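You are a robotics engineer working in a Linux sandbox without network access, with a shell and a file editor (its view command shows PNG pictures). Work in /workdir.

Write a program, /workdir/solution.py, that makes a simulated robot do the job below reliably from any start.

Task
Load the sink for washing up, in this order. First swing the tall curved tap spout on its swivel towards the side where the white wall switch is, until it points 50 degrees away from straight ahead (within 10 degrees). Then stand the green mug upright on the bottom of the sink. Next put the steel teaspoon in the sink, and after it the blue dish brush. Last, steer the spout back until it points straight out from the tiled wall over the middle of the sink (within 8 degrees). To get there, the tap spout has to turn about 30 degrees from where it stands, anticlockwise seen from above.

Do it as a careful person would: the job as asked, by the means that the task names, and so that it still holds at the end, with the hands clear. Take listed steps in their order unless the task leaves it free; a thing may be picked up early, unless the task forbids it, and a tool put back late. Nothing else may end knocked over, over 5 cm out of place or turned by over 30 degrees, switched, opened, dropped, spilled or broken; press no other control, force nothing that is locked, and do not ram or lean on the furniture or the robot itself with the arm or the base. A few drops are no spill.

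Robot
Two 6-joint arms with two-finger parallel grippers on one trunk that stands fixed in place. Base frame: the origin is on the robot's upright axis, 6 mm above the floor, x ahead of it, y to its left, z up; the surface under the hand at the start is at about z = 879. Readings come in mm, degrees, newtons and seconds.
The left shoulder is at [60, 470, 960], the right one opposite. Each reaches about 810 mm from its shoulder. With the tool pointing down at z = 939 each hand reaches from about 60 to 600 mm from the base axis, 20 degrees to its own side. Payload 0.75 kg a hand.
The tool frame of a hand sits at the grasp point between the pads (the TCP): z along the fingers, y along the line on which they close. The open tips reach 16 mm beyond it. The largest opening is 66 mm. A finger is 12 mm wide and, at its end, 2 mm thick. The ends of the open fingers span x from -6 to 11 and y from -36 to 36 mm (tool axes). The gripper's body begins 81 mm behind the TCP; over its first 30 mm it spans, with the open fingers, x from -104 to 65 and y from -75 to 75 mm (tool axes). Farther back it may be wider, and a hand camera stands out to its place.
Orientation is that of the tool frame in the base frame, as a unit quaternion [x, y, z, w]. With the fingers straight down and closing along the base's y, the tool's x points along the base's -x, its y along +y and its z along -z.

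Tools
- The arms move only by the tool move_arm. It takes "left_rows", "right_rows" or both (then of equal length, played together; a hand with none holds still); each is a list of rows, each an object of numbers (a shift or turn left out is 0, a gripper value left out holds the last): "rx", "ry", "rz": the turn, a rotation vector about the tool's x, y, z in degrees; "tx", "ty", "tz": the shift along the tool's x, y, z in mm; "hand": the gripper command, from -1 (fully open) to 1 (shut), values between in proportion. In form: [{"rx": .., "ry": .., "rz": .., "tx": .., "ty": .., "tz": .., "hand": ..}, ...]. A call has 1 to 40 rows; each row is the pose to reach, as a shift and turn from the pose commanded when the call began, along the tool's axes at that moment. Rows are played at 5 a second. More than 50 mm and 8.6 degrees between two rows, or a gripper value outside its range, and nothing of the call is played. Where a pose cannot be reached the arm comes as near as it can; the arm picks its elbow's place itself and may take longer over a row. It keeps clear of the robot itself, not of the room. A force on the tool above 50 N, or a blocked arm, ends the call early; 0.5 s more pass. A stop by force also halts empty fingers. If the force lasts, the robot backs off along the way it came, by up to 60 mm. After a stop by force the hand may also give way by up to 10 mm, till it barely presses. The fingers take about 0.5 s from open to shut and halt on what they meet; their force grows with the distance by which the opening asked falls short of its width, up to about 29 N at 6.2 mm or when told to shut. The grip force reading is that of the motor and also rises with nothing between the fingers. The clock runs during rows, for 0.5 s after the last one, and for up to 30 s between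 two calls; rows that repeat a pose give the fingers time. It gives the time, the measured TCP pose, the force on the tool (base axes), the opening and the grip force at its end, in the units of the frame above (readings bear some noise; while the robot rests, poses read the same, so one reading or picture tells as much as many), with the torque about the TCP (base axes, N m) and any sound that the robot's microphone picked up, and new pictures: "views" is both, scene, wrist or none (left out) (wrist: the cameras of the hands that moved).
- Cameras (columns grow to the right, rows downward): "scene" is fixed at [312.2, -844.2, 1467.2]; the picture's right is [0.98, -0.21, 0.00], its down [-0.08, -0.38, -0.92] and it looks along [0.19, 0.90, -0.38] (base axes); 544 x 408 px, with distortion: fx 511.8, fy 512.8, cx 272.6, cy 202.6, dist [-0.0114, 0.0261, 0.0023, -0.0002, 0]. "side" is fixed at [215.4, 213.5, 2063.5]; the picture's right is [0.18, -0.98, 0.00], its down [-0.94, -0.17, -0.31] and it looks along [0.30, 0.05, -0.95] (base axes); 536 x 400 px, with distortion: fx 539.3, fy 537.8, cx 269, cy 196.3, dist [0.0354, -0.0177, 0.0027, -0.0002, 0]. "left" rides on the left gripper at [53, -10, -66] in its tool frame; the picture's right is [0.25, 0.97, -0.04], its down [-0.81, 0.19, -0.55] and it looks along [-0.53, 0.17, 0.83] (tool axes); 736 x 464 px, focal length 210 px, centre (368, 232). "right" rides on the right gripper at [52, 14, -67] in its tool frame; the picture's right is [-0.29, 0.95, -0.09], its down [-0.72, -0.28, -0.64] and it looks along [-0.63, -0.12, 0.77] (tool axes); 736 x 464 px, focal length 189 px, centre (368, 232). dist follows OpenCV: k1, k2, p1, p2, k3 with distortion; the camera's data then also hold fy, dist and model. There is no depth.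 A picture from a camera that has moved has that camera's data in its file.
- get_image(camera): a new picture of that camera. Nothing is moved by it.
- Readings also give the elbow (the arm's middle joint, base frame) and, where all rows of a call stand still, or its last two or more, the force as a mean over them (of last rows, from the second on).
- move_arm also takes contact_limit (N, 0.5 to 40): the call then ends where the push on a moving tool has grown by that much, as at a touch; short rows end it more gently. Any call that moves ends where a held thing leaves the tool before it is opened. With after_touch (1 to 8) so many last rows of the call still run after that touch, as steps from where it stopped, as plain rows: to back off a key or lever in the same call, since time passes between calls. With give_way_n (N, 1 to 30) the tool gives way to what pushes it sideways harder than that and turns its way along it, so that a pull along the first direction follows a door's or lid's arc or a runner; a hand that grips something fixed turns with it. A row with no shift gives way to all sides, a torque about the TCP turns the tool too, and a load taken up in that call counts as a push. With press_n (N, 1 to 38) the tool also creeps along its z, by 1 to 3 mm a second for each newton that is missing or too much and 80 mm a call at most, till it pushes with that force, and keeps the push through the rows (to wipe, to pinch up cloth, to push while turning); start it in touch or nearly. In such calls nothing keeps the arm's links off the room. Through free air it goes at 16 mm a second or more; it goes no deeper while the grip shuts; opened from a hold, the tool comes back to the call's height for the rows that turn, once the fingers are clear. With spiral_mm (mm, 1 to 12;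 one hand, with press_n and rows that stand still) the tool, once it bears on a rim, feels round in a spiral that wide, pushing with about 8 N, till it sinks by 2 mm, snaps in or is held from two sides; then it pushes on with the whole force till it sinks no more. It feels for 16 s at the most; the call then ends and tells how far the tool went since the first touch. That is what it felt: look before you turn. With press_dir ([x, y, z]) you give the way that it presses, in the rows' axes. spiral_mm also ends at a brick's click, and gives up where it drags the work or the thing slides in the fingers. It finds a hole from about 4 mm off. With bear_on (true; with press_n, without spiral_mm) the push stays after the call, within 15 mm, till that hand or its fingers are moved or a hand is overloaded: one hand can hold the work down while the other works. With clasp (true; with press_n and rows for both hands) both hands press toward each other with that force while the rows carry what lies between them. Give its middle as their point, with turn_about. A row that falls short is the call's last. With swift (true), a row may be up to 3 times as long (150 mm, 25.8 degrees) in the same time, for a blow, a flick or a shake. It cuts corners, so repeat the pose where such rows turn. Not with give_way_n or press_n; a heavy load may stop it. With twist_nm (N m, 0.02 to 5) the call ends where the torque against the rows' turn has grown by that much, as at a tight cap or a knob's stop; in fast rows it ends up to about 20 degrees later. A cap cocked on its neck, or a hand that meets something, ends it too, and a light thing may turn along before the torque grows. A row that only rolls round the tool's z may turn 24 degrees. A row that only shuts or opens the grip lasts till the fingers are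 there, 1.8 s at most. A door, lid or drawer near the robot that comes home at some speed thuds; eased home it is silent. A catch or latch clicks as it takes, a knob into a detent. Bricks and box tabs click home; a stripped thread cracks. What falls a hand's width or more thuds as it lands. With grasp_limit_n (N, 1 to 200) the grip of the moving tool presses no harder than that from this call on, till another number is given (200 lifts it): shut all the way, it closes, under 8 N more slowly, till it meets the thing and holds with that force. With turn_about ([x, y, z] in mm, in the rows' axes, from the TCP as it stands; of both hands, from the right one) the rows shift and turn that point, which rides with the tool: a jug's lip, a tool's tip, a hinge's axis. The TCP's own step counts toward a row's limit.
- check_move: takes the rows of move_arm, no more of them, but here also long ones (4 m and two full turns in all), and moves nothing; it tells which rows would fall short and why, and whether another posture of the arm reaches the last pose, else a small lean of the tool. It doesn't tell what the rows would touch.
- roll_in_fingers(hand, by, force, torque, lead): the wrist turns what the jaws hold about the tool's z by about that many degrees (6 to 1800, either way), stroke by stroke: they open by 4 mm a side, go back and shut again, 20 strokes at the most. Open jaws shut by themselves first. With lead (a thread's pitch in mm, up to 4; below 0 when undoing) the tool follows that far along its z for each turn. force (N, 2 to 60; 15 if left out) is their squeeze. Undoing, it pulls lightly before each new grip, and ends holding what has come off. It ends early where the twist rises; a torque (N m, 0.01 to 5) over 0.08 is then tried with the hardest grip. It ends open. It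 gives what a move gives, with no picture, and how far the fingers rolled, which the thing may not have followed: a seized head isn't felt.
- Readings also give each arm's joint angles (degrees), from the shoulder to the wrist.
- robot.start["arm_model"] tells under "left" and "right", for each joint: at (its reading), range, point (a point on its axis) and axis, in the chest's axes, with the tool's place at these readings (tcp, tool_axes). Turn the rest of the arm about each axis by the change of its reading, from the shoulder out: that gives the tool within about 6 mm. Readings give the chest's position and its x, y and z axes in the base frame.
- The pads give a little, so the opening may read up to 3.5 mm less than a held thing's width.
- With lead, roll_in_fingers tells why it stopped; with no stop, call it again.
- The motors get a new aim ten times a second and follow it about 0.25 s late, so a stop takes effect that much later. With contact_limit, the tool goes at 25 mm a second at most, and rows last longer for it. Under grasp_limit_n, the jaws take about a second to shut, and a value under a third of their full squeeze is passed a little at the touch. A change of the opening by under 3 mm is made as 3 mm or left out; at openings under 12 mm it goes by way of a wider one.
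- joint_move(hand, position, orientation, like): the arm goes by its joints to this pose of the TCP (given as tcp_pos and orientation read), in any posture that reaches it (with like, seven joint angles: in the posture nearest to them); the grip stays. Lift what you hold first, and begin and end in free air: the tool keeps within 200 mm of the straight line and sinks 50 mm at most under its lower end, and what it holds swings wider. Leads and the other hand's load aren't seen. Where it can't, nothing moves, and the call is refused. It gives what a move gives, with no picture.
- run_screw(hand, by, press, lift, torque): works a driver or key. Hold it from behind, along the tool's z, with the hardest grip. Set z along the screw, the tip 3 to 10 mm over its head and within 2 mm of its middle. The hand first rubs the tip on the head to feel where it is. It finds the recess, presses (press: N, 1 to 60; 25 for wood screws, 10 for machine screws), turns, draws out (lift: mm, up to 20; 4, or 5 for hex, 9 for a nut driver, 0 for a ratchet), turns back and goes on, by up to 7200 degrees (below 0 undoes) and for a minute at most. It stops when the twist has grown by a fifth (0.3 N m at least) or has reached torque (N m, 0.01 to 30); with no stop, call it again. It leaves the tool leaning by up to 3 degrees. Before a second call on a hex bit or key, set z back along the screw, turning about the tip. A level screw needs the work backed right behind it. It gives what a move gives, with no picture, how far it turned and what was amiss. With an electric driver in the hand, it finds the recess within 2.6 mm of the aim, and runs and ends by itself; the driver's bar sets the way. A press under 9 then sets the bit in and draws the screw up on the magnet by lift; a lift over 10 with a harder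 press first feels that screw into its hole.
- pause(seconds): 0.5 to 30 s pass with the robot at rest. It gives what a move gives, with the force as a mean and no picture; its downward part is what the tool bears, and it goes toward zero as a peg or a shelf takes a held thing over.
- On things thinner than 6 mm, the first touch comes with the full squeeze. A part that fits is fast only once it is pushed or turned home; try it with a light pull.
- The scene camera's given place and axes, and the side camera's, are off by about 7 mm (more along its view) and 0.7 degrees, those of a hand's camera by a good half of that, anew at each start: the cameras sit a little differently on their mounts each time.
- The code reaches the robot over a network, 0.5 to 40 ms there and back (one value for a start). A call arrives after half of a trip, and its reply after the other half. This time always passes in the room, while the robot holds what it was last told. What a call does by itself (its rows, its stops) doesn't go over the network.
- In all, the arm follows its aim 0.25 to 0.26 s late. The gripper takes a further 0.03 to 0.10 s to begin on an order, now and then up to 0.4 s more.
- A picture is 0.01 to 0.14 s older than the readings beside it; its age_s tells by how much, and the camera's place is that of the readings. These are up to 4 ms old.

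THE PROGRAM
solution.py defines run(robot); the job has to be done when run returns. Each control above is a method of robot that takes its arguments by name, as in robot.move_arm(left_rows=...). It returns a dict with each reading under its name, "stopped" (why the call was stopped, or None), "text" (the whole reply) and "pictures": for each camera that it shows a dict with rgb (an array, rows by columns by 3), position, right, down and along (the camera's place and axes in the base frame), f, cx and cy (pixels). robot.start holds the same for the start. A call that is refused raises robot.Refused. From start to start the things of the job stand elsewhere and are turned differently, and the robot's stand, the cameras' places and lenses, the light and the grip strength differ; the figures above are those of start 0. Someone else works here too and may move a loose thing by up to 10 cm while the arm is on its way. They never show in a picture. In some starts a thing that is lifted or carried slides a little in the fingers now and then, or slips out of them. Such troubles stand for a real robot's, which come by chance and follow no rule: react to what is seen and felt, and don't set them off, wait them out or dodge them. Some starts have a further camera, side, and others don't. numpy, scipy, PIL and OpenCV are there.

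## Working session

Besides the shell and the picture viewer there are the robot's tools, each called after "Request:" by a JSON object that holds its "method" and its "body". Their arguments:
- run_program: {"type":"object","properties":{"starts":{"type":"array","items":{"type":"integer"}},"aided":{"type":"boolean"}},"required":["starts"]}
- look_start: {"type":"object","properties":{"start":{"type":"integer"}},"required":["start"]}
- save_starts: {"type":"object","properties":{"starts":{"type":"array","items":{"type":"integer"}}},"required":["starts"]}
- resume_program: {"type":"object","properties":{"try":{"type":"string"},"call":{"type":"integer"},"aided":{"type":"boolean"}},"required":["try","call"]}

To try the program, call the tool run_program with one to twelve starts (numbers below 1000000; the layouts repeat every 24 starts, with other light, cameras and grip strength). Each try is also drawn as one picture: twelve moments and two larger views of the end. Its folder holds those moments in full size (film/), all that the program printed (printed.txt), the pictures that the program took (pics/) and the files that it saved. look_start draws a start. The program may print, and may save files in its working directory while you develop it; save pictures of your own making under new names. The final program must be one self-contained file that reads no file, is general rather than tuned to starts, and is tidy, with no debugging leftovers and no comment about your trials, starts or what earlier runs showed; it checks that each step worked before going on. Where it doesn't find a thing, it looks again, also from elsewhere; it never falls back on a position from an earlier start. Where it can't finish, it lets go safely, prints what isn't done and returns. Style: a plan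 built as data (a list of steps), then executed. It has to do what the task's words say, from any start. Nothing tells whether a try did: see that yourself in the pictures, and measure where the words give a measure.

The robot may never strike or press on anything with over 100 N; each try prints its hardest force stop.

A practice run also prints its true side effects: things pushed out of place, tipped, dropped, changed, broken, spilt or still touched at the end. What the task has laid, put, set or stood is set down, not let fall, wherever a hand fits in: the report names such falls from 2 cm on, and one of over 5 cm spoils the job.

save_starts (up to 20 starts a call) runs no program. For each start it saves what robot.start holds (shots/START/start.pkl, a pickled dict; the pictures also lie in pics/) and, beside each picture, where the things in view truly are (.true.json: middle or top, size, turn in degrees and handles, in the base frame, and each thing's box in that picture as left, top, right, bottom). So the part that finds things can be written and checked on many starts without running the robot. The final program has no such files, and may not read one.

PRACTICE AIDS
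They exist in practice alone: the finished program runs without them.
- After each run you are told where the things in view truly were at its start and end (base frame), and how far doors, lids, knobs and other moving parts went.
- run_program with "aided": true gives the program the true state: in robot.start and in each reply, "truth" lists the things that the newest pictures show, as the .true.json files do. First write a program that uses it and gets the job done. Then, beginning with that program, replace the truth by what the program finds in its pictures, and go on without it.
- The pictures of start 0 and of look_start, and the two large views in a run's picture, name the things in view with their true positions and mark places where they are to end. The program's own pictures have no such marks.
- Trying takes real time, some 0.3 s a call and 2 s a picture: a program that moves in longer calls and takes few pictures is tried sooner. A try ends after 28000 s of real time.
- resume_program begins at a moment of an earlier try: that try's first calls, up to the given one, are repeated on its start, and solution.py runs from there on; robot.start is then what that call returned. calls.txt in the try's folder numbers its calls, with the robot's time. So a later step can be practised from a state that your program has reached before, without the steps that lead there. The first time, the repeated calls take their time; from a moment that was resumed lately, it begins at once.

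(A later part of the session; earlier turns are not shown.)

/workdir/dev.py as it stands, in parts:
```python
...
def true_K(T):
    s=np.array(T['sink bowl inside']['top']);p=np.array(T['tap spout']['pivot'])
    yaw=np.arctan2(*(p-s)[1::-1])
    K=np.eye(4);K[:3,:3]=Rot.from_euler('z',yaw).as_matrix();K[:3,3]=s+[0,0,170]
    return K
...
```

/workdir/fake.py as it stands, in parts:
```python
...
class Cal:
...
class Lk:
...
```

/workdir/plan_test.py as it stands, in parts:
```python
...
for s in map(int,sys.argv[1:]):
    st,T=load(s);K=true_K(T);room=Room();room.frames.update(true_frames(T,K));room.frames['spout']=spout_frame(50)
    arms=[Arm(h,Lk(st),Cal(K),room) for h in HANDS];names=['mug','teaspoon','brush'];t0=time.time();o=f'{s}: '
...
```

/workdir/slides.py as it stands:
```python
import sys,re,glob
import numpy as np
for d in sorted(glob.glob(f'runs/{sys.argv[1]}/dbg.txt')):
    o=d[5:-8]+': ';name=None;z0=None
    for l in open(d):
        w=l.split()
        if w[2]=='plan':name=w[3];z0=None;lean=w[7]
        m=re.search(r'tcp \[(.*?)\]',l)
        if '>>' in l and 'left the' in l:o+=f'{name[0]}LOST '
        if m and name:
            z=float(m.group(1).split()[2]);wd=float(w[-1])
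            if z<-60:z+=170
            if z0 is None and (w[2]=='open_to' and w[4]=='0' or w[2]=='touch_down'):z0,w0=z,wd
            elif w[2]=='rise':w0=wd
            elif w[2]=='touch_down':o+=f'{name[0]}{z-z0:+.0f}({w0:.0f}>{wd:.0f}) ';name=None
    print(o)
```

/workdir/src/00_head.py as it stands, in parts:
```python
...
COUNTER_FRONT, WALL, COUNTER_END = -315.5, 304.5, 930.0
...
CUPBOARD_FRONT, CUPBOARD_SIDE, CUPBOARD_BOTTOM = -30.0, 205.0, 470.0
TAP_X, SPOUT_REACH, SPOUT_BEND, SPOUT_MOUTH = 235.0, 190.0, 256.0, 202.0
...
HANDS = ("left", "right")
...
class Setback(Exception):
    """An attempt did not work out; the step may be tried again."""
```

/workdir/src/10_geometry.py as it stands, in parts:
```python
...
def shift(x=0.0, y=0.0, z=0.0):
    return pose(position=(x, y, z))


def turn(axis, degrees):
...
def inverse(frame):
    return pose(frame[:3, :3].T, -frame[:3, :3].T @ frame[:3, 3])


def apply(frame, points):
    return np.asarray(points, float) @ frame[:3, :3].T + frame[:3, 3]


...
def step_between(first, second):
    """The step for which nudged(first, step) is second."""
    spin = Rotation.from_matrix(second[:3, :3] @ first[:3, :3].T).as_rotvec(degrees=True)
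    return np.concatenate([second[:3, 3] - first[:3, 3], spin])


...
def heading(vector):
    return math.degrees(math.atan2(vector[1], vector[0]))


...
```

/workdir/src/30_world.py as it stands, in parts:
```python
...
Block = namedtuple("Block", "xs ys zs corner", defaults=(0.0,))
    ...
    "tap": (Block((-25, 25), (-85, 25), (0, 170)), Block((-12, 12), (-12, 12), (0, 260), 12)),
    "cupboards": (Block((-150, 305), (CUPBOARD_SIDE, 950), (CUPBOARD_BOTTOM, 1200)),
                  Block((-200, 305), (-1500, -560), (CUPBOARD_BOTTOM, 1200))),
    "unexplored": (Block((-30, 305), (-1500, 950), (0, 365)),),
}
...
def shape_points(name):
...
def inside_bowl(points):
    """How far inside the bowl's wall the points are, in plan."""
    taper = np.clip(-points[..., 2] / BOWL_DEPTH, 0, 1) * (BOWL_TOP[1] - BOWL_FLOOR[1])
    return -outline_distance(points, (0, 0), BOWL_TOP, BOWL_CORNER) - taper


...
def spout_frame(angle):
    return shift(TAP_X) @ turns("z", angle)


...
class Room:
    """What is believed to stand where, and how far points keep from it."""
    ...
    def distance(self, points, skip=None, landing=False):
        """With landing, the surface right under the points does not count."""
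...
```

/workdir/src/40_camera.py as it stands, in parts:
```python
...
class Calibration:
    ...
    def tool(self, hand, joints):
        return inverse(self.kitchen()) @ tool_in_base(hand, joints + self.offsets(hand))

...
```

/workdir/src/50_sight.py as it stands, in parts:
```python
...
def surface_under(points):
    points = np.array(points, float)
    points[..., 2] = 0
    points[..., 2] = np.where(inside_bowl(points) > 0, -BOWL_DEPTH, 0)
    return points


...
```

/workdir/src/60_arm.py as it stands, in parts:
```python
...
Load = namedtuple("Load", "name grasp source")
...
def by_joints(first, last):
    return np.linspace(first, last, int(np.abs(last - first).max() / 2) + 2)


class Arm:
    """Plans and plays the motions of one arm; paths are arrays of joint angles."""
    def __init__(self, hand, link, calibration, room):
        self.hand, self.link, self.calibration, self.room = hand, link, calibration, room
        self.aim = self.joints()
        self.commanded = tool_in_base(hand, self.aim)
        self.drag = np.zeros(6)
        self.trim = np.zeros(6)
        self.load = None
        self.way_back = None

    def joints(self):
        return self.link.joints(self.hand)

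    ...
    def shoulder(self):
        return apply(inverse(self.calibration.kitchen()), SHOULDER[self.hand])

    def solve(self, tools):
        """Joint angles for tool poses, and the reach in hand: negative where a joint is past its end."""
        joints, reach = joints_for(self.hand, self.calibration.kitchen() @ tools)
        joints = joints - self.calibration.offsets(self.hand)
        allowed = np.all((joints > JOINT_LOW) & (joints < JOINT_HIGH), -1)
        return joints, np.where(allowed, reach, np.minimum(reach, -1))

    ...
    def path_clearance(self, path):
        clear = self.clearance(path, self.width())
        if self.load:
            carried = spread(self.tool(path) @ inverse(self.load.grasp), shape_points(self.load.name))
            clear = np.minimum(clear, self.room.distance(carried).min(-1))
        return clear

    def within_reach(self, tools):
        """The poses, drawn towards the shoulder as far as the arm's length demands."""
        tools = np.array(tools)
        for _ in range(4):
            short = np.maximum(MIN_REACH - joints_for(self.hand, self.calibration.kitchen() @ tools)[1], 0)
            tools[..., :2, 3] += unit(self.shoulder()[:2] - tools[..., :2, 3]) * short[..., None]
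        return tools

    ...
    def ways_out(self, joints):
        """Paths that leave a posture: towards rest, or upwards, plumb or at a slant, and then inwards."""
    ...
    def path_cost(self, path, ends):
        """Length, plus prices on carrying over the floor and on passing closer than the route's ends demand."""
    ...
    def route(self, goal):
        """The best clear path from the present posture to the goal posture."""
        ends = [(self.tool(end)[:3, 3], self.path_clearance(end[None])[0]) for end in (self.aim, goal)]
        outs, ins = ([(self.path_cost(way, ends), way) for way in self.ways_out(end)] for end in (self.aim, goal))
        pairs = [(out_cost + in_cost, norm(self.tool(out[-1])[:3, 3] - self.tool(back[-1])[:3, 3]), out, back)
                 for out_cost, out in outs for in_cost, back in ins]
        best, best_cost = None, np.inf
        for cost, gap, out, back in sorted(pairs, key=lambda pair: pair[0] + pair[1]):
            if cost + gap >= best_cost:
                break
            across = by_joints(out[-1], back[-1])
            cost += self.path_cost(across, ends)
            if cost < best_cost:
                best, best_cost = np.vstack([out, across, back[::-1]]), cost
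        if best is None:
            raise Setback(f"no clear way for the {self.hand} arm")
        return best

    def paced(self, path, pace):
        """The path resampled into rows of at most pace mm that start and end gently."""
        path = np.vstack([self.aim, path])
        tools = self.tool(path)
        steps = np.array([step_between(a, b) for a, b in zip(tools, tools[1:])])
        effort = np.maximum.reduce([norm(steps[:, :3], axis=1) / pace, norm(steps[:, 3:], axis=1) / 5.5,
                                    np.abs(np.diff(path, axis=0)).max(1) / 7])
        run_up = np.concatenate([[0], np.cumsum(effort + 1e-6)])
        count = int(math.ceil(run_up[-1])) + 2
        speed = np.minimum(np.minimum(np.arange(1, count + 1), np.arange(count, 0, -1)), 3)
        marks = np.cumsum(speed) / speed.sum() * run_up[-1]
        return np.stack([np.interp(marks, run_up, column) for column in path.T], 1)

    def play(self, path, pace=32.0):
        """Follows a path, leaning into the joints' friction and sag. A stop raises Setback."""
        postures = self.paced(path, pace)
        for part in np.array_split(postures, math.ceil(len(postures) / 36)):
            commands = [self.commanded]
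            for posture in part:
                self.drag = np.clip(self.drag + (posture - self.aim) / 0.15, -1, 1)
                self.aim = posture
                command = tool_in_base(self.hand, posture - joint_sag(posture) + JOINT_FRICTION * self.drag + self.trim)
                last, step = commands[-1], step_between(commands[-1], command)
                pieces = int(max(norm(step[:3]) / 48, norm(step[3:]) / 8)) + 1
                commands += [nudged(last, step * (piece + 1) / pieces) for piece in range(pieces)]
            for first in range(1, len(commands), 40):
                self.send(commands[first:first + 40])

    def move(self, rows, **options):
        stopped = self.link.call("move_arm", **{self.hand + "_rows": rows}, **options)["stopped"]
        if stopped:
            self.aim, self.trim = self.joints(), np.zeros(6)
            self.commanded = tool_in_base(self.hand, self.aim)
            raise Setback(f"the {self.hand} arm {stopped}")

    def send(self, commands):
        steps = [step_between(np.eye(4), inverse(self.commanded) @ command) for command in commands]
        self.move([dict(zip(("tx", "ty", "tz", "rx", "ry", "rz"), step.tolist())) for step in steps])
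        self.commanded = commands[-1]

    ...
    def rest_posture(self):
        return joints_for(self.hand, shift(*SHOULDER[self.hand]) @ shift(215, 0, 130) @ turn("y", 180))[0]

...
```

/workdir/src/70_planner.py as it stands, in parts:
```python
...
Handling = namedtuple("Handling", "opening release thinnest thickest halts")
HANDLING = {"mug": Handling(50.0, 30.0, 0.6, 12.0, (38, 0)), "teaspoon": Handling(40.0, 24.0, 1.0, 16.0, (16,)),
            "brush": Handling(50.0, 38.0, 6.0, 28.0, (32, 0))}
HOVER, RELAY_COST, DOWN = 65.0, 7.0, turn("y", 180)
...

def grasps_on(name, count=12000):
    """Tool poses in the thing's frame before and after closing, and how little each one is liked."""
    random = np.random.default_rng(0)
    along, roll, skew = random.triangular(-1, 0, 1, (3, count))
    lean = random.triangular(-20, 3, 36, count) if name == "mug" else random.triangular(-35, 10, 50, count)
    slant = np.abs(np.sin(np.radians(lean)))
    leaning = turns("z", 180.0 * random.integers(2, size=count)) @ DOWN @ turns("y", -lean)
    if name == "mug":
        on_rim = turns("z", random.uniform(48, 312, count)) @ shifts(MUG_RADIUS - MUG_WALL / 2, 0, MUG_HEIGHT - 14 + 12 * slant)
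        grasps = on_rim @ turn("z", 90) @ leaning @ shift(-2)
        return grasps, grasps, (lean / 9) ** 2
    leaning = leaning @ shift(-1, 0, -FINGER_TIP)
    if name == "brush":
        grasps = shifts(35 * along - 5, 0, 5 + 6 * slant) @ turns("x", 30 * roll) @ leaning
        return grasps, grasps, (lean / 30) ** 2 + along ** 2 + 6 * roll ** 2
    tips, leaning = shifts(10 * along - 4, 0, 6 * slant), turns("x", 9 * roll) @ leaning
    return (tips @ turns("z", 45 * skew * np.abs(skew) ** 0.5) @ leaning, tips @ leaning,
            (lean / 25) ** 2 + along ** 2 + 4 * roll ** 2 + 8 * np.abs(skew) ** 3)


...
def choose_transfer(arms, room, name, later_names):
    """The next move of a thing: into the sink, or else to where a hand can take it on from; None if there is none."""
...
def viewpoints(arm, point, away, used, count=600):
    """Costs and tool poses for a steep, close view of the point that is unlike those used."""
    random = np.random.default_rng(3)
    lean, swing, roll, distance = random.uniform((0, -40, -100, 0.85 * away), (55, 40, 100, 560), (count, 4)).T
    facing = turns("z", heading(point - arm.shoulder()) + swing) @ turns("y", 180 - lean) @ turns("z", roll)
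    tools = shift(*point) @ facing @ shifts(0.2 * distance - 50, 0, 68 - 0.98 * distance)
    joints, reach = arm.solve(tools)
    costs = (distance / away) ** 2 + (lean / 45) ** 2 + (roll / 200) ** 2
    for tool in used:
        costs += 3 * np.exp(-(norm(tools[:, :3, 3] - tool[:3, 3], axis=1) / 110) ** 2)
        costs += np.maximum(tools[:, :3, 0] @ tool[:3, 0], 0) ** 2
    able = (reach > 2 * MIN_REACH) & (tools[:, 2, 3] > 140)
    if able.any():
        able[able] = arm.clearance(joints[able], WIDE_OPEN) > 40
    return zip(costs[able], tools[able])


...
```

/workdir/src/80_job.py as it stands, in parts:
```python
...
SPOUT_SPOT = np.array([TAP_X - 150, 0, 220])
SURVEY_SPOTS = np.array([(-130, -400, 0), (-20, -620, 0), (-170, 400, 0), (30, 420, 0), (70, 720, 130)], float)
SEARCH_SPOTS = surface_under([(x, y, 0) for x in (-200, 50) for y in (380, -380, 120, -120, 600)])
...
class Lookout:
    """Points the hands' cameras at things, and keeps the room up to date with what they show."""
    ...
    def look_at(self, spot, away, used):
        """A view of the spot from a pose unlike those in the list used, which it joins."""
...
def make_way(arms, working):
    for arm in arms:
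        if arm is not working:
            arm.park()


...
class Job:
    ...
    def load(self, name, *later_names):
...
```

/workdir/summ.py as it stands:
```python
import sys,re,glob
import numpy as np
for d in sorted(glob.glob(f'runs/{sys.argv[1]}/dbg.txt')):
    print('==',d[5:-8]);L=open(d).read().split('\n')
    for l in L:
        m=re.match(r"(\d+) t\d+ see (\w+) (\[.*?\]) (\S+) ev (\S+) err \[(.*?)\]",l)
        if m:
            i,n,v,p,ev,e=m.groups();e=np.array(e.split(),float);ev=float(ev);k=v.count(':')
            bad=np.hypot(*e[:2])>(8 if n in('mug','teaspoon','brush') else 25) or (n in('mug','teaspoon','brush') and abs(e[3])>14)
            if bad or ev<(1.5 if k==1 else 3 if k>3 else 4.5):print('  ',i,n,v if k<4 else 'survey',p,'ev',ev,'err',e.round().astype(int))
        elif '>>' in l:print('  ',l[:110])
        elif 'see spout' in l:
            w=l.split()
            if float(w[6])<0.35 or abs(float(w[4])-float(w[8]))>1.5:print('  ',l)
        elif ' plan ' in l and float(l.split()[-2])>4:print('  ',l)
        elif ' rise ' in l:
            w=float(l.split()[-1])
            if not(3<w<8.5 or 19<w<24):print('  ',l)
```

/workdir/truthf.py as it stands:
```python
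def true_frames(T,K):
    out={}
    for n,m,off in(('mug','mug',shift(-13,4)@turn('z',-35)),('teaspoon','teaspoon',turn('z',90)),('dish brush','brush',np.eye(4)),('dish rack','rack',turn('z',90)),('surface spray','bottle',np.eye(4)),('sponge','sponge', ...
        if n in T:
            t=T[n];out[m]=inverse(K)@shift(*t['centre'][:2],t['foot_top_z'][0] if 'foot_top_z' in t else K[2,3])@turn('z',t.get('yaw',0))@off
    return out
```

View /workdir/runs/016_start78/film.png

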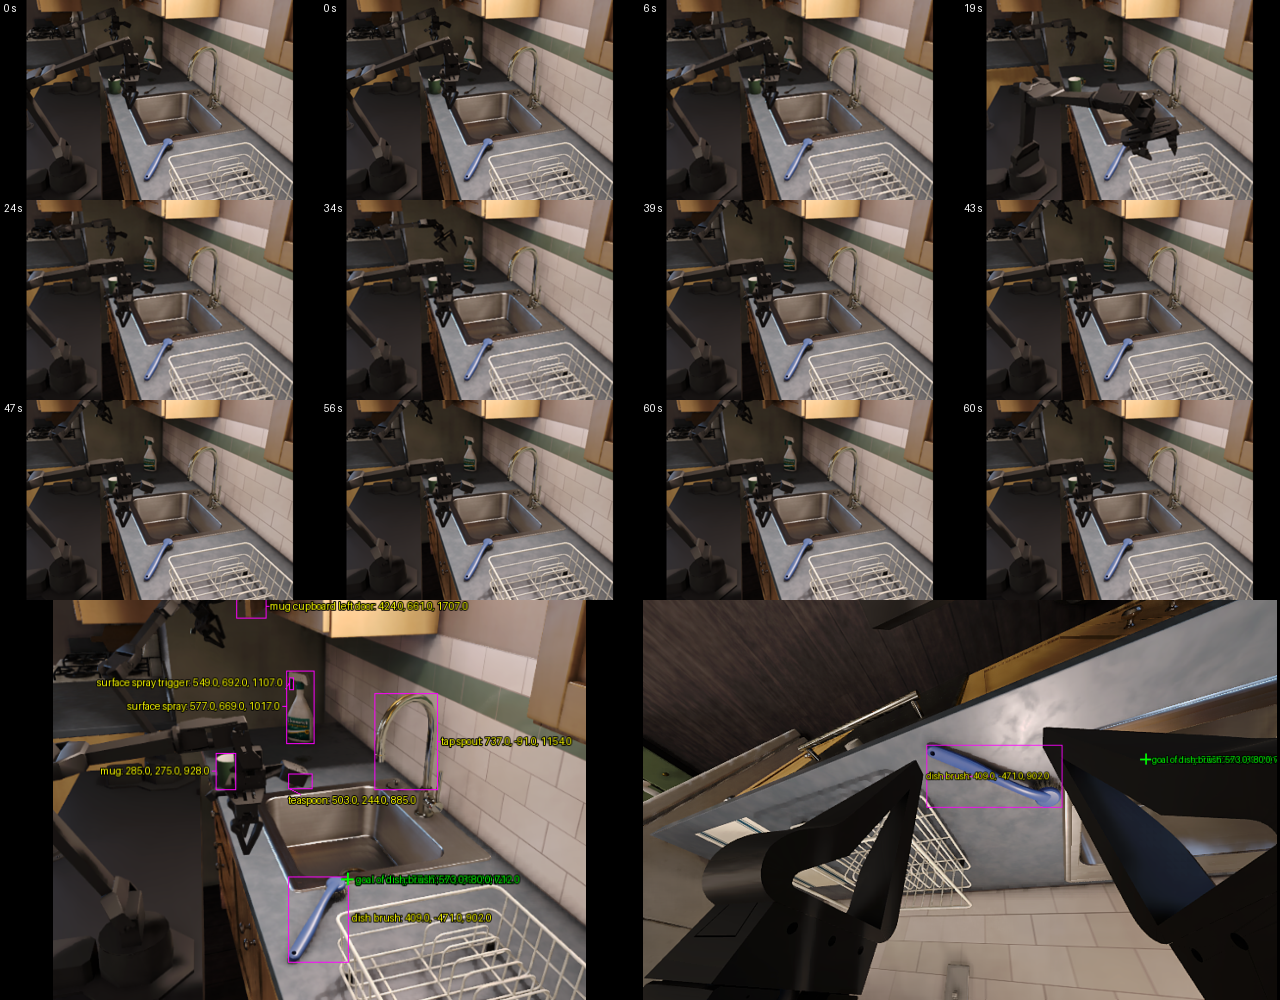

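```bash
cd /workdir && cat > t.py <<'E'
from vis import *
log=pickle.load(open('runs/016_start78/log.pkl','rb'))
T={t['name']:t for t in log[0][2]['truth']};K=true_K(T)
rd=[r for n,k,r in log if n!='get_image'][-1];room=Room();a=Arm('left',Lk(rd),Cal(K),room)
print(a.aim,a.tool(),a.shoulder(),a.path_clearance(a.aim[None]))
for w in a.ways_out(a.aim):print(len(w),a.tool(w[-1])[:3,3],a.path_clearance(w).min(),a.path_clearance(by_joints(w[-1],a.rest_posture())).min())
for t in log[-1][2].get('truth',[])+log[-2][2].get('truth',[])+log[-3][2].get('truth',[]):
    if 'door' in t['name']:print(t)
Z=[]
for run in sorted(glob.glob('runs/01[56]*/calls.pkl')):
    for c in pickle.load(open(run,'rb')):
        if c['radius']>120 and c['name'] in('mug','teaspoon','brush') and (c['radius']==200 or c['name']=='mug'):Z+=[(c['radius'],v[1][2,3]) for v in c['views'][(-1 if c['radius']==200 else 0):]]
Z=np.array(Z)
for r in(200,240):print(np.percentile(Z[Z[:,0]==r,1],[0,25,50,75,90,100]))
E
python3 t.py; grep -h -o "cupboard [a-z]* door turns from 0 (shut) to 100[^;]*" runs/*/*.txt | sort | uniq -c | head
```

```text
[ 40.6 -29.8  80.4 -17.7  90.3  47.6] [[  -0.7    0.2    0.7 -216.4]
 [   0.4    0.9    0.1  692.7]
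 [  -0.6    0.3   -0.7  410.5]
 [   0.     0.     0.     1. ]] [-459.3  595.6   77.9] [42.6]
1 [-216.4  692.7  410.5] 42.63294201982018 -1.3213680057195916
25 [-245.2  575.5  207.9] -1.3213680057195916 72.9059638962952
4 [-216.4  692.7  410.5] 42.63294201982029 -1.3213680057196768
{'name': 'mug cupboard left door', 'centre': [424.0, 661.0, 1707.0], 'handles': [[354.0, 511.0, 1427.0]], 'moves': 'turns', 'axis': [0.0, 0.0, -1.0], 'pivot': [462.0, 851.0, -3.0], 'now': 19.3, 'shut_open': [0.0, 100.0]}
{'name': 'mug cupboard left door', 'centre': [424.0, 661.0, 1707.0], 'handles': [[354.0, 511.0, 1427.0]], 'moves': 'turns', 'axis': [0.0, 0.0, -1.0], 'pivot': [462.0, 851.0, -3.0], 'now': 19.3, 'shut_open': [0.0, 100.0]}
{'name': 'mug cupboard left door', 'centre': [424.0, 661.0, 1707.0], 'handles': [[354.0, 511.0, 1427.0]], 'moves': 'turns', 'axis': [0.0, 0.0, -1.0], 'pivot': [462.0, 851.0, -3.0], 'now': 19.3, 'shut_open': [0.0, 100.0]}
[151.3 227.3 236.6 276.  340.  423.7]
[149.  271.8 296.9 320.  330.  431.1]
```

```bash
cd /workdir && cat > edit.py <<'E'
def sub(p,*pairs):
    s=open(p).read()
    for a,b in pairs:
        assert s.count(a)==1,(p,s.count(a),a)
        s=s.replace(a,b)
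    open(p,'w').write(s)
E
python3 - <<'E'
from edit import sub
sub('src/30_world.py',("Block((-150, 305), (CUPBOARD_SIDE","Block((-185, 305), (CUPBOARD_SIDE"))
sub('src/60_arm.py',
("        self.way_back = None\n\n    def joints","        self.way_back = None\n        self.trail = []\n\n    def joints"),
("""        outs, ins = ([(self.path_cost(way, ends), way) for way in self.ways_out(end)] for end in (self.aim, goal))
""","""        retraced = [np.vstack([*self.trail[first:], self.aim])[::-1] for first in range(len(self.trail))]
        outs, ins = ([(self.path_cost(way, ends), way) for way in ways]
                     for ways in (self.ways_out(self.aim) + retraced, self.ways_out(goal)))
"""),
("""        postures = self.paced(path, pace)
""","""        path = np.vstack([self.aim, path])
        postures = self.paced(path, pace)
"""),
("""        path = np.vstack([self.aim, path])
        tools = self.tool(path)
""","""        tools = self.tool(path)
"""),
("""                self.send(commands[first:first + 40])
""","""                self.send(commands[first:first + 40])
        self.trail = self.trail[-2:] + [path]
"""),
("self.aim, self.trim = self.joints(), np.zeros(6)","self.aim, self.trim, self.trail = self.joints(), np.zeros(6), []"))
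sub('src/70_planner.py',
('''def grasps_on(name, count=12000):
    """Tool poses in the thing's frame before and after closing, and how little each one is liked."""
    random = np.random.default_rng(0)
    along, roll, skew = random.triangular(-1, 0, 1, (3, count))
    lean = random.triangular(-20, 3, 36, count) if name == "mug" else random.triangular(-35, 10, 50, count)
''','''def grasps_on(name, count=36000):
    """Tool poses in the thing's frame before and after closing, and how little each one is liked.

    The later two thirds lean and skew far, for a thing at the end of the arm's reach.
    """
    random = np.random.default_rng(0)
    along, roll, skew = random.triangular(-1, 0, 1, (3, count))
    lean = random.triangular(-20, 3, 36, count) if name == "mug" else random.triangular(-35, 10, 50, count)
    far = np.arange(count) >= count // 3
    lean[far], skew[far] = random.uniform((25, -1.15), (47, 1.15), (far.sum(), 2)).T
'''),
('Handling(40.0, 24.0, 1.0','Handling(44.0, 24.0, 1.0'),
("(tools[:, 2, 3] > 140)","(tools[:, 2, 3] > 140) & (tools[:, 2, 3] < 310)"))
E
cat > reach_test.py <<'E'
from fake import *
import multiprocessing as mp
log=pickle.load(open('runs/016_start77/log.pkl','rb'));st=log[0][2];T={t['name']:t for t in st['truth']};K=true_K(T);del log
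name=sys.argv[1]
def one(d):
    o=f'{d}: '
    for phi in range(0,360 if name=='mug' else 180,60 if name=='mug' else 30):
        room=Room();del room.frames['unexplored'];room.frames['spout']=spout_frame(50)
        arms=[Arm(h,Lk(st),Cal(K),room) for h in HANDS];sh=arms[name=='brush'].shoulder();a0=4 if name=='brush' else -14
        room.frames[name]=shift(sh[0],sh[1])@turn('z',a0)@shift(d)@turn('z',phi)
        t=choose_transfer(arms,room,name,[])
        if t is None:o+='  --  | ';continue
        g=room.frames[name]@t.take;a=t.arm
        o+=f"{math.degrees(math.acos(-g[2,2])):.0f}/{math.degrees(math.asin(g[2,1])):.0f}/{step_between(t.take,t.grasp)[5]:.0f} r{a.solve(g)[1]:.0f}"
        try:
            a.aim=a.rest_posture();a.route(a.solve(a.within_reach(g@shift(z=-HOVER)))[0])
            del room.frames[name];a.load=Load(name,t.grasp,5);a.aim=a.solve(shift(z=25)@g)[0];a.route(a.solve(shift(z=25)@t.target@t.grasp)[0])
        except Setback:o+=' NOROUTE'
        o+=' | '
    return o
with mp.Pool(2) as p:print('\n'.join(p.map(one,list(map(int,sys.argv[2:])),1)))
E
time python3 reach_test.py teaspoon 640 680 700 720 740 750; python3 reach_test.py mug 620 660 690 710;python3 reach_test.py brush 620 660 690 720
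```

```text
640: 17/-0/-1 r21 | 19/-1/2 r18 | 23/-2/13 r15 | 27/-6/27 r9 | 25/2/-14 r19 | 20/0/-5 r17 | 
680: 26/1/1 r16 | 29/-1/6 r16 | 33/-2/24 r14 | 36/-5/44 r8 | 33/4/-20 r8 | 30/2/-5 r11 | 
700: 32/2/2 r17 | 32/-0/10 r9 | 36/-1/32 r9 | 38/-4/54 r8 | 35/3/-34 r8 | 33/2/-13 r9 | 
720: 35/0/2 r9 | 36/-0/16 r12 | 39/-2/36 r7 |   --  | 40/3/-38 r8 | 38/2/-23 r11 | 
740: 40/-1/-4 r8 | 41/-1/18 r7 | 43/-2/43 r7 |   --  | 44/0/-48 r9 | 43/3/-15 r8 | 
750: 43/1/3 r7 | 44/1/27 r10 | 45/-1/53 r7 |   --  |   --  |   --  | 
620: 13/0/0 r12 | 13/0/0 r12 | 12/0/0 r12 | 13/0/0 r12 | 13/0/0 r13 | 14/0/0 r13 | 
660: 26/0/0 r11 | 26/0/0 r11 | 26/0/0 r12 | 26/0/0 r11 | 26/0/0 r11 | 26/0/0 r11 | 
690: 35/0/0 r10 | 35/0/0 r11 | 35/0/0 r11 | 35/0/0 r11 | 35/0/0 r11 | 35/0/0 r11 | 
710: 41/0/0 r10 | 41/0/0 r10 | 41/0/0 r11 | 41/0/0 r10 | 41/0/0 r10 | 41/0/0 r10 | 
620: 14/1/0 r29 | 14/-1/0 r26 | 13/-7/0 r19 | 12/-11/0 r13 | 14/6/0 r16 | 20/5/0 r44 | 
660: 21/-1/0 r18 | 24/1/0 r19 | 25/-13/0 r19 | 23/23/0 r17 | 26/13/0 r18 | 24/5/0 r25 | 
690: 30/-2/0 r30 | 30/-2/0 r13 | 31/-17/0 r8 | 30/-29/0 r9 | 31/19/0 r9 | 33/3/0 r14 | 
720: 35/1/0 r18 | 33/-9/0 r14 | 38/-27/0 r9 |   --  | 39/27/0 r8 | 35/14/0 r9 | 
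real	0m30.559s
user	0m50.871s
sys	0m2.161s
```

```bash
cd /workdir && python3 - <<'E'
from edit import sub
sub('src/30_world.py',('"unexplored": (Block((-30, 305), (-1500, 950), (0, 365)),),','"unexplored": (Block((-30, 305), (-1500, 950), (0, 365)), Block((COUNTER_FRONT, 305), (-1500, 950), (0, 125))),'))
E
cat > survey_test.py <<'E'
from fake import *
exec(open('src/80_job.py').read())
import multiprocessing as mp
def one(s):
    st,T=load(s);K=true_K(T);room=Room();lk=Lk(st);arms=[Arm(h,lk,Cal(K),room) for h in HANDS];o=[f'{s}:']
    def play(self,path,pace=0):
        path=np.vstack([self.aim,path]);self.trail=self.trail[-2:]+[path];self.aim=path[-1]
    Arm.play=play;Arm.anchor=lambda s:0
    L=Lookout(lk,Cal(K),room,arms);L.snap=lambda h:arms[HANDS.index(h)]
    o.append(f'c{arms[0].path_clearance(arms[0].aim[None])[0]:.0f}')
    def look(sp,away,used):
        try:a=L.look_at(sp,away,used);t=a.tool(a.aim);o.append(f'{a.hand[0]}{norm(t[:3,3]-sp)+66:.0f}/{math.degrees(math.acos(-t[2,2])):.0f}')
        except Setback as e:o.append('FAIL')
    try:make_way(arms,None)
    except Setback:o.append('NOPARK')
    used=[]
    for sp in SURVEY_SPOTS:look(sp,380,used)
    look(SPOUT_SPOT,260,[]);o.append('|')
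    del room.frames['unexplored'];room.frames.update(true_frames(T,K));room.frames['spout']=spout_frame(50);used=[]
    for sp in SEARCH_SPOTS:look(sp,280,used)
    return ' '.join(o)
with mp.Pool(2) as p:print('\n'.join(p.map(one,list(map(int,sys.argv[1:])),1)))
E
time python3 survey_test.py $(seq 0 23)
```

```text
0: c107 r328/11 r326/33 l345/11 l357/44 l362/54 FAIL | l231/1 r248/0 l247/0 r246/27 l244/0 l237/19 r245/21 l389/5 l401/15 l246/27
1: c98 r328/11 r345/30 l326/21 l343/37 l362/54 FAIL | l231/1 r248/0 r252/10 r257/1 l239/4 l246/27 r274/20 r423/23 r401/15 l245/26
2: c13 r328/11 r326/33 l326/21 l332/34 l394/55 FAIL | l231/1 r248/0 l247/0 r260/2 l244/0 l239/4 r257/7 l382/8 r402/14 l237/17
3: c160 r319/19 r327/32 l326/33 l344/31 l362/54 FAIL | l231/1 r252/10 l247/0 l252/10 l260/3 l237/17 l268/41 l395/3 l400/10 l246/27
4: c113 r321/4 r345/30 l319/19 l326/33 l366/53 FAIL | l231/1 r248/0 r252/10 r257/1 l231/1 l249/35 r237/17 r429/25 r409/18 l269/37
5: c60 r328/11 r326/33 l326/21 l343/37 l362/54 FAIL | l231/1 r248/0 r237/19 r244/0 l260/2 l246/21 r249/11 r429/25 r409/18 l246/21
6: c0 r321/4 r345/30 l317/16 l365/43 l362/54 FAIL | l231/1 r248/0 r252/10 r257/1 l231/1 l274/20 r237/17 l407/19 r402/14 l237/17
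7: c60 r328/11 r326/33 l326/21 l343/37 l362/54 FAIL | l231/1 r248/0 r237/19 r244/0 l260/2 l246/21 r249/11 r429/25 r409/18 l246/21
8: c55 r321/4 r345/30 l329/15 l343/37 l366/53 FAIL | l231/1 r248/0 r257/7 r257/1 l239/4 l246/21 r237/17 r408/19 r401/15 l274/20
9: c15 r328/11 r326/33 l317/16 r375/43 l330/52 FAIL | l231/1 r248/0 r257/1 r244/0 l248/0 l243/35 r246/27 r445/23 r398/11 l249/35
10: c58 r328/11 r345/30 l326/21 l343/37 l362/54 FAIL | l231/1 r248/0 r237/19 r244/0 l260/2 l245/26 r274/20 r429/25 r408/19 l246/21
11: c57 r328/11 r345/30 l326/21 l343/37 l362/54 FAIL | l231/1 r248/0 r237/19 r244/0 l260/2 l246/21 r249/11 r429/25 r409/18 l274/20
12: c24 r328/11 r326/33 l317/16 l343/41 l427/55 FAIL | l231/1 r248/0 r257/7 r260/3 l260/2 l246/21 r261/19 r429/25 r409/18 l243/31
13: c62 r321/4 r345/30 l317/16 l343/37 l427/55 FAIL | l231/1 r248/0 r257/7 r260/3 l260/2 l246/21 r249/11 r423/23 r409/18 l243/31
14: c126 l332/16 r332/34 l331/14 l324/35 l362/54 FAIL | l231/1 l240/6 l252/10 l231/1 l237/17 l237/17 r255/33 l379/1 l398/11 l243/31
15: c10 r321/4 r345/30 l317/16 l365/43 l362/54 FAIL | l231/1 r248/0 r257/7 r260/3 l260/2 l240/6 r249/11 r423/23 r409/18 l274/20
16: c162 r331/14 r353/33 l345/30 l324/35 l362/54 FAIL | l231/1 r257/7 l247/0 l252/10 l264/7 l250/15 l258/36 l379/1 l397/8 l246/33
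17: c66 r328/11 r345/30 l326/21 l343/37 l362/54 FAIL | l231/1 r248/0 r237/19 r244/0 l260/2 l246/21 r249/11 r429/25 r409/18 l274/20
18: c108 r328/11 r326/33 l345/11 l357/44 l362/54 FAIL | l231/1 r257/1 l247/0 r246/27 l244/0 l239/4 r243/28 l388/4 l398/11 l246/21
19: c60 r328/11 r326/33 l326/21 l343/37 l362/54 FAIL | l231/1 r248/0 r237/19 r244/0 l239/4 l274/20 r252/10 l408/19 r401/15 l249/35
20: c61 r328/11 r345/30 l326/21 l343/37 l362/54 FAIL | l231/1 r248/0 r237/19 r244/0 l260/2 l246/21 r249/11 r423/23 r408/19 l274/20
21: c46 r328/11 r326/33 l326/21 l343/37 l362/54 FAIL | l231/1 r248/0 r237/19 r244/0 l239/4 l246/8 r247/0 l401/15 r382/8 l237/17
22: c33 r328/11 r345/30 l317/16 r372/45 l330/52 FAIL | l231/1 r248/0 r248/0 r244/0 l244/0 l246/21 r249/11 r400/10 r382/8 l274/20
23: c104 r321/4 r345/30 l319/19 l343/37 l366/53 FAIL | l231/1 r248/0 r257/7 r260/3 l260/2 l243/31 r274/20 r423/23 r408/19 l243/35
real	0m41.330s
user	1m16.449s
sys	0m4.038s
```

```bash
cd /workdir && python3 - <<'E'
from edit import sub
sub('src/70_planner.py',(" & (tools[:, 2, 3] < 310)",""),
("(lean / 45) ** 2 + (roll / 200) ** 2\n","(lean / 45) ** 2 + (roll / 200) ** 2\n    costs += (np.maximum(tools[:, 2, 3] - 280, 0) / 80) ** 2\n"))
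E
python3 survey_test.py $(seq 0 23) | cut -d'|' -f1 | cut -d' ' -f1,8 | tr '\n' ' '; sed -i "s/room=Room();room.frames.update/room=Room();del room.frames['unexplored'];room.frames.update/" plan_test.py; (python3 plan_test.py $(seq 0 11) > o1.txt 2>&1 &  python3 plan_test.py $(seq 12 23) > o2.txt 2>&1; wait); cat o1.txt o2.txt | cut -c1-200
```

```text
0: l306/52 1: r308/51 2: l330/54 3: l306/52 4: r308/51 5: r308/51 6: r308/51 7: r308/51 8: r308/51 9: r307/54 10: r308/51 11: r308/51 12: r307/54 13: r308/51 14: l306/52 15: r308/51 16: l306/52 17: r308/51 18: l306/52 19: r308/51 20: r327/55 21: r327/55 22: r307/54 23: r308/51 0: l(82,102) lean1/0/0 c0.2 | l(-63,106) lean3/-0/-4 c0.7 | r(-261,-269) lean1/-1/0 c1.2 > l(-21,-90) lean6/-1/0 c0.3 |  14
1: l(-268,179) lean0/0/0 c1.3 > r(-64,54) lean5/0/0 c0.6 | l(-275,144) lean1/1/-1 c0.4 > r(-59,-113) lean5/0/3 c0.5 | r(30,-100) lean4/4/0 c0.8 |  16
2: l(1,141) lean0/0/0 c0.0 | l(-62,9) lean1/1/-1 c1.1 | r(-18,-87) lean16/7/0 c1.4 |  11
3: l(37,150) lean2/0/0 c0.5 | l(-60,64) lean6/-0/4 c0.7 | r(-270,-329) lean12/4/0 c1.7 > l(-33,-93) lean11/0/0 c0.2 |  11
4: l(-268,164) lean0/0/0 c1.2 > r(-95,104) lean2/0/0 c2.5 | l(-262,110) lean23/0/-5 c1.8 > r(-78,-81) lean4/0/-2 c0.8 | r(38,-84) lean17/2/0 c1.4 |  16
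5: l(-268,117) lean0/0/0 c0.7 > r(51,-99) lean3/0/0 c0.4 | l(-265,-54) lean31/4/-16 c5.3 > r(-77,-103) lean5/2/-5 c1.7 | r(-48,23) lean11/0/0 c0.9 |  16
6: l(-39,117) lean7/0/0 c2.0 | l(-263,164) lean1/-0/-3 c0.7 > r(-53,-55) lean6/-0/-4 c0.5 | r(2,-121) lean8/-1/0 c0.9 |  14
7: l(-268,74) lean1/0/0 c1.2 > r(-97,73) lean4/0/0 c2.0 | l(-263,136) lean15/1/1 c1.7 > r(-62,-44) lean9/0/-2 c0.7 | r(-11,-112) lean3/-0/0 c1.6 |  15
8: l(-268,164) lean1/0/0 c1.1 > r(-88,-142) lean3/0/0 c0.6 | l(-263,216) lean1/1/-1 c1.1 > r(46,-91) lean5/-0/0 c0.6 | r(-0,68) lean16/-3/0 c0.6 |  19
9: l(-263,289) lean0/0/0 c0.6 > r(-83,106) lean2/0/0 c0.3 | l(-263,216) lean5/-0/2 c1.3 > r(-81,-44) lean4/2/-1 c1.3 | r(26,-83) lean23/1/0 c1.1 |  19
10: l(-267,116) lean0/0/0 c0.6 > r(-81,47) lean4/0/0 c0.4 | l(-275,144) lean1/1/-1 c0.4 > r(-53,-97) lean8/1/5 c0.4 | r(50,-83) lean24/-1/0 c4.3 |  16
11: l(-41,148) lean9/0/0 c3.9 | l(-274,126) lean20/3/-8 c3.5 > r(-72,-10) lean1/-1/-11 c1.2 | r(28,-82) lean10/-1/0 c0.7 |  13
12: l(-268,140) lean0/0/0 c0.7 > r(-28,-142) lean1/0/0 c0.1 | l(-264,262) lean2/-0/1 c0.7 > r(-26,82) lean26/4/0 c2.2 | r(-23,-50) lean20/8/0 c2.9 |  17
13: l(-268,179) lean0/0/0 c1.4 > r(-94,90) lean1/0/0 c0.2 | l(-271,74) lean16/1/-8 c1.8 > r(-68,-113) lean1/-0/-3 c0.3 | r(5,-72) lean5/-0/0 c0.2 |  19
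14: l(-20,135) lean2/0/0 c0.1 | l(-32,-141) lean25/-3/23 c5.2 | r(-266,-189) lean35/-10/0 c4.0 > l(-17,-57) lean2/-1/0 c0.1 |  12
15: l(-35,133) lean2/0/0 c2.9 | l(-263,240) lean1/1/-1 c0.7 > r(53,-64) lean16/-1/-1 c1.0 | r(-74,-50) lean8/5/0 c1.0 |  14
16: l(-58,-89) lean1/0/0 c0.1 | l(-52,100) lean2/-0/1 c0.1 | l(95,36) lean30/28/0 c6.9 |  11
17: l(-101,91) lean14/0/0 c6.9 | l(-263,136) lean15/1/1 c1.6 > r(-7,-63) lean12/3/0 c0.9 | r(-1,-132) lean7/-6/0 c1.3 |  12
18: l(-17,-105) lean0/0/0 c0.1 | l(64,70) lean12/0/0 c0.7 | r(-264,-260) lean13/-0/0 c2.2 > l(-56,65) lean6/0/0 c0.8 |  15
19: l(-40,144) lean6/0/0 c3.2 | l(-268,89) lean7/0/0 c0.3 > r(-72,-90) lean6/-1/-2 c0.4 | r(26,-108) lean17/0/0 c2.0 |  12
20: l(-46,121) lean12/0/0 c3.8 | l(-262,29) lean8/-0/4 c1.6 > r(-59,-8) lean9/1/-2 c0.8 | r(-4,-93) lean4/-4/0 c0.9 |  14
21: l(-40,109) lean3/0/0 c0.5 | l(-263,136) lean1/1/-1 c1.1 > r(50,-81) lean13/-2/-0 c0.7 | r(-75,-62) lean2/1/0 c1.7 |  14
22: r(50,114) lean17/0/0 c4.5 | l(-263,164) lean15/-0/6 c0.9 > r(11,-112) lean4/0/-2 c0.2 | r(-65,14) lean2/1/0 c0.2 |  15
23: l(-267,153) lean0/0/0 c1.1 > r(-107,79) lean6/0/0 c1.1 | l(-269,94) lean19/1/-9 c2.2 > r(-71,-81) lean5/2/8 c0.6 | r(44,-89) lean14/-2/0 c1.1 |  18
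```

```bash
cd /workdir && cat > monte.py <<'E'
"""kinematic dry run of the whole job with moved and dropped things"""
from fake import *
exec(open('src/80_job.py').read())
import multiprocessing as mp,io
cv2.setNumThreads(1)
def one(seed):
    global recognise,recognise_spout,Calibration
    R=np.random.default_rng(seed);st,T=load(seed%40);K=true_K(T);F=true_frames(T,K);K=shift(*R.uniform(-10,10,3))@K@turn('z',R.uniform(-1.5,1.5))
    F.setdefault('rack',shift(-25,-725));F.setdefault('bottle',shift(110,730));W={'spout':20.,'move':{n:R.random()<.6 for n in HANDLING},'ev':[]}
    for n in HANDLING:
        if n not in F:return f'{seed} skip'
    def free(n,G):
        r=Room();r.frames={k:v for k,v in F.items() if k!=n};P=apply(G,shape_points(n));return r.distance(P,None,True).min()>8 and G[0,3]>-285
    def play(self,path,pace=0):
        path=np.vstack([self.aim,path])
        if self.load and pace==24 and R.random()<.12:
            q=path[R.integers(len(path))];G=self.tool(q)@inverse(self.load.grasp);G=shift(*surface_under(G[:3,3]))@turn('z',heading(G[:3,0]))
            if free(self.load.name,G):
                F[self.load.name]=G;self.aim=q;self.trail=[];self.w=0;W['ev'].append(f'drop {self.load.name} {G[:3,3].round()}');raise Setback('dropped')
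        self.trail=self.trail[-2:]+[path];self.aim=path[-1]
        if self.load:G=self.tool()@inverse(self.load.grasp);F[self.load.name]=shift(*surface_under(G[:3,3]))@turn('z',heading(G[:3,0]))
        if pace==8:W['spout']=heading(np.array([TAP_X,0,0])-(self.tool()@shift(z=-8))[:3,3])
    def open_to(self,w):self.w=w or (20 if self.tool()[2,3]>150 else 8)
    def touch_down(self,limit):self.aim=self.solve(self.within_reach(shift(z=-(26 if self.load else 16))@self.tool()))[0]
    def press(self,rows):self.w=8
    Arm.w=66;Arm.play=play;Arm.open_to=open_to;Arm.touch_down=touch_down;Arm.press=press;Arm.anchor=Arm.settle=lambda s:0;Arm.width=lambda s:s.w
    Arm.joints=lambda s:s.aim if hasattr(s,'aim') else s.link.joints(s.hand)
    Cal.start_from=lambda s,v:400;Calibration=lambda:Cal(K);Lookout.snap=lambda s,c:c
    recognise_spout=lambda v:(W['spout'],1)
    def recognise(room,n,views,spots,radius):
        if radius==120 and W['move'].get(n) and R.random()<.5 and F[n][2,3]>-20:
            for _ in range(20):
                a=R.uniform(0,6.28);G=shift(*np.array([np.cos(a),np.sin(a)])*R.uniform(40,100))@F[n]@turn('z',R.uniform(-15,15))
                if free(n,G) and inside_bowl(apply(G,shape_points(n))).max()<-15:F[n]=G;W['move'][n]=False;W['ev'].append(f'move {n} {G[:2,3].round()}|{heading(G[:3,0]):.0f}');break
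        return F[n],(4*len(views) if n in F and min(norm((F[n][:3,3]-s)[:2]) for s in spots)<radius else 0)
    F.setdefault('sponge',shift(-200,540))
    class Rob:start=dict(st,pictures={})
    out=io.StringIO();t0=time.time()
    with contextlib.redirect_stdout(out):run(Rob)
    L=[l.split(': ',1)[-1] for l in out.getvalue().split('\n')[:-1] if 'not where' not in l and 'dropped' not in l]
    return f'{seed} ok' if len(L)==1 and 'All' in L[0] else f"\n{seed} {list(dict.fromkeys(L))} {W['ev']}\n"
if __name__=='__main__':
    with mp.Pool(2,maxtasksperchild=1) as p:
        for r in p.imap_unordered(one,eval(sys.argv[1])):print(r,end='; ',flush=True)
E
export OMP_NUM_THREADS=1 OPENBLAS_NUM_THREADS=1; time python3 monte.py 'range(0,40)'
```

```text
0 ok; 1 ok; 2 ok; 4 ok; 3 ok; 6 ok; 5 ok; 7 ok; 8 ok; 9 ok; 11 ok; 10 ok; 12 ok; 13 ok; 
14 ["a straight move is out of the left arm's reach", 'All steps are done.'] ['move teaspoon [-25. 451.]|-92']
; 15 ok; 16 ok; 17 ok; 18 ok; 19 ok; 20 ok; 21 ok; 22 ok; 23 ok; 24 ok; 25 ok; 26 ok; 27 ok; 28 ok; 29 ok; 30 ok; 31 ok; 32 ok; 33 ok; 
Still running in the background as job /tmp/bash_jobs.1000/faef4f991a0c (pid 5875).
```

```bash
cd /workdir && sleep 100; cat /tmp/bash_jobs.1000/faef4f991a0c/stdout | tail -3; export OMP_NUM_THREADS=1 OPENBLAS_NUM_THREADS=1; nohup python3 monte.py 'range(40,200)' > o1.txt 2>&1 &
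cd /workdir; python3 summ.py '016*' | cut -c1-130; python3 slides.py '016*'
```

```text
0 ok; 1 ok; 2 ok; 4 ok; 3 ok; 6 ok; 5 ok; 7 ok; 8 ok; 9 ok; 11 ok; 10 ok; 12 ok; 13 ok; 
14 ["a straight move is out of the left arm's reach", 'All steps are done.'] ['move teaspoon [-25. 451.]|-92']
; 15 ok; 16 ok; 17 ok; 18 ok; 19 ok; 20 ok; 21 ok; 22 ok; 23 ok; 24 ok; 25 ok; 26 ok; 27 ok; 28 ok; 29 ok; 30 ok; 31 ok; 32 ok; 33 ok; 34 ok; 35 ok; 36 ok; 38 ok; 37 ok; 39 ok; == 016_start72
   42 mug ['l42:192'] (-173,365,0|57) ev 3.0 err [  2  -3   0 -14]
   99 t239 rise right 28 tcp [ -97.8 -349.4   51.5] err [ 0.3 -0.7  2.4] w 16.6
   123 t286 rise left 28 tcp [-216.3 -313.7   45.4] err [-1.6 -0.2 -4.8] w 16.6
== 016_start73
   36 t90 see spout 47.2 ev 0.44 true 48.9
   89 mug ['r89:201'] (-67,90,-170|-157) ev 3.5 err [  0  -1   0 -16]
   166 t365 rise right 28 tcp [-178.7 -359.6   50.2] err [0.1 0.2 0.5] w 17.7
== 016_start74
   26 bottle survey (140,726,0|46) ev 1.5 err [  -6   -3    0 -178]
   41 mug ['l39:242', 'l41:381'] (-185,334,0|31) ev 8.0 err [ -2  -1   0 -19]
   41 bottle ['l39:478', 'l41:619'] (0,238,-170|-3) ev 0.7 err [-145 -491 -170  133]
   46 mug ['l46:200'] (-186,334,0|32) ev 3.0 err [ -3  -1   0 -17]
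   63 mug ['l63:228'] (44,125,-170|-24) ev 4.3 err [  0   0   0 -44]
   67 bottle ['l65:332', 'l67:296'] (-144,237,0|0) ev 0.2 err [-290 -492    0  137]
   93 bottle ['r91:432', 'r93:622'] (-157,-201,-170|73) ev 0.5 err [-302 -930 -170 -150]
   103 t224 rise right 28 tcp [-116.8 -395.8   50. ] err [ 1.1 -1.4 -0.1] w 13.6
== 016_start75
   25 sponge survey (-183,537,0|110) ev 2.8 err [ -3 -11   0 117]
   25 teaspoon survey (19,354,0|-107) ev 2.3 err [-6 -2  0 -1]
   110 t265 rise right 28 tcp [-185.  -434.7   47. ] err [-2.3  1.8 -2. ] w 16.7
== 016_start76
   127 teaspoon ['r127:118'] (-224,70,0|-92) ev 1.7 err [ 56  27   0 -18]
   168 t370 rise right 28 tcp [-276.2 -471.9   48.7] err [-0.9 -0.4 -1.2] w 18.4
== 016_start77
   92 t213 plan teaspoon left (-269,-37,0|-78) lean 31 cost 6.4 1.7s
== 016_start78
== 016_start79
   49 mug ['l49:152'] (-233,326,0|-98) ev 1.2 err [-3  2  0 -4]
== 016_start80
   157 t351 rise right 28 tcp [-174.9 -342.9   49.1] err [ 0.3 -1.  -0. ] w 14.8
== 016_start81
   56 mug ['l56:167'] (-241,380,0|54) ev 1.7 err [-2 -1  0 97]
   168 t378 rise right 28 tcp [-156.6 -342.3   47.6] err [-0.3 -0.8 -1.5] w 18.6
== 016_start82
   73 mug ['r73:148'] (-270,148,0|94) ev 2.6 err [ 1 -3  0 19]
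   77 t170 >> stopped in row 6 (right hand): the held thing left the tool; the commanded pose is now the measured
   82 mug ['l82:261'] (-238,92,0|-99) ev 3.3 err [ -3  -6   4 165]
   86 mug ['l82:261', 'r86:262'] (-238,92,0|93) ev 4.4 err [-3 -6  4 -3]
   168 t361 rise right 28 tcp [-109.3 -363.1   48.2] err [-0.7 -0.8 -1.9] w 15.6
== 016_start83
   42 t106 plan mug left (-98,93,-170|9) lean 9 cost 4.5 10.1s
   44 mug ['l44:221'] (-258,333,0|-89) ev 4.2 err [ -1   2   0 -46]
   61 mug ['l61:211'] (-94,91,-170|-34) ev 4.1 err [ -3   0   0 -45]
   99 teaspoon ['r99:106'] (-221,99,0|-88) ev 0.8 err [45 24  0  8]
   141 brush ['r141:106'] (-201,-434,0|16) ev 2.4 err [-8 -4  0  1]
   144 t306 rise right 28 tcp [-209.8 -434.5   48.9] err [-0.4  0.6 -1.1] w 19.0
016_start72: m+2(5>5) t+1(8>8) b-2(17>17) b-0(17>17) 
016_start73: m+3(5>5) m-1(4>4) t+1(7>7) t+0(7>7) b-1(18>18) 
016_start74: m+1(5>5) t+0(8>8) b-1(14>14) 
016_start75: m-3(5>5) t-1(7>7) b-1(17>16) b+1(22>22) 
016_start76: m-0(4>4) m+0(4>4) t-0(7>7) t-0(7>7) b-1(18>18) 
016_start77: m-0(4>4) m+0(5>5) 
016_start78: 
016_start79: m+3(5>5) m+6(4>4) t-0(8>7) t+0(8>8) b-1(20>19) 
016_start80: m+2(4>4) m+0(5>4) t+2(7>7) t-1(7>7) b-1(15>15) 
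016_start81: m+1(5>5) m+1(5>5) t-1(7>7) t-1(8>8) b-2(19>18) 
016_start82: m+1(5>5) mLOST m-1(4>4) t-1(8>8) t-2(8>8) b+0(16>15) 
016_start83: m-0(5>5) t+3(7>7) t-3(7>7) b-1(19>19) 
```

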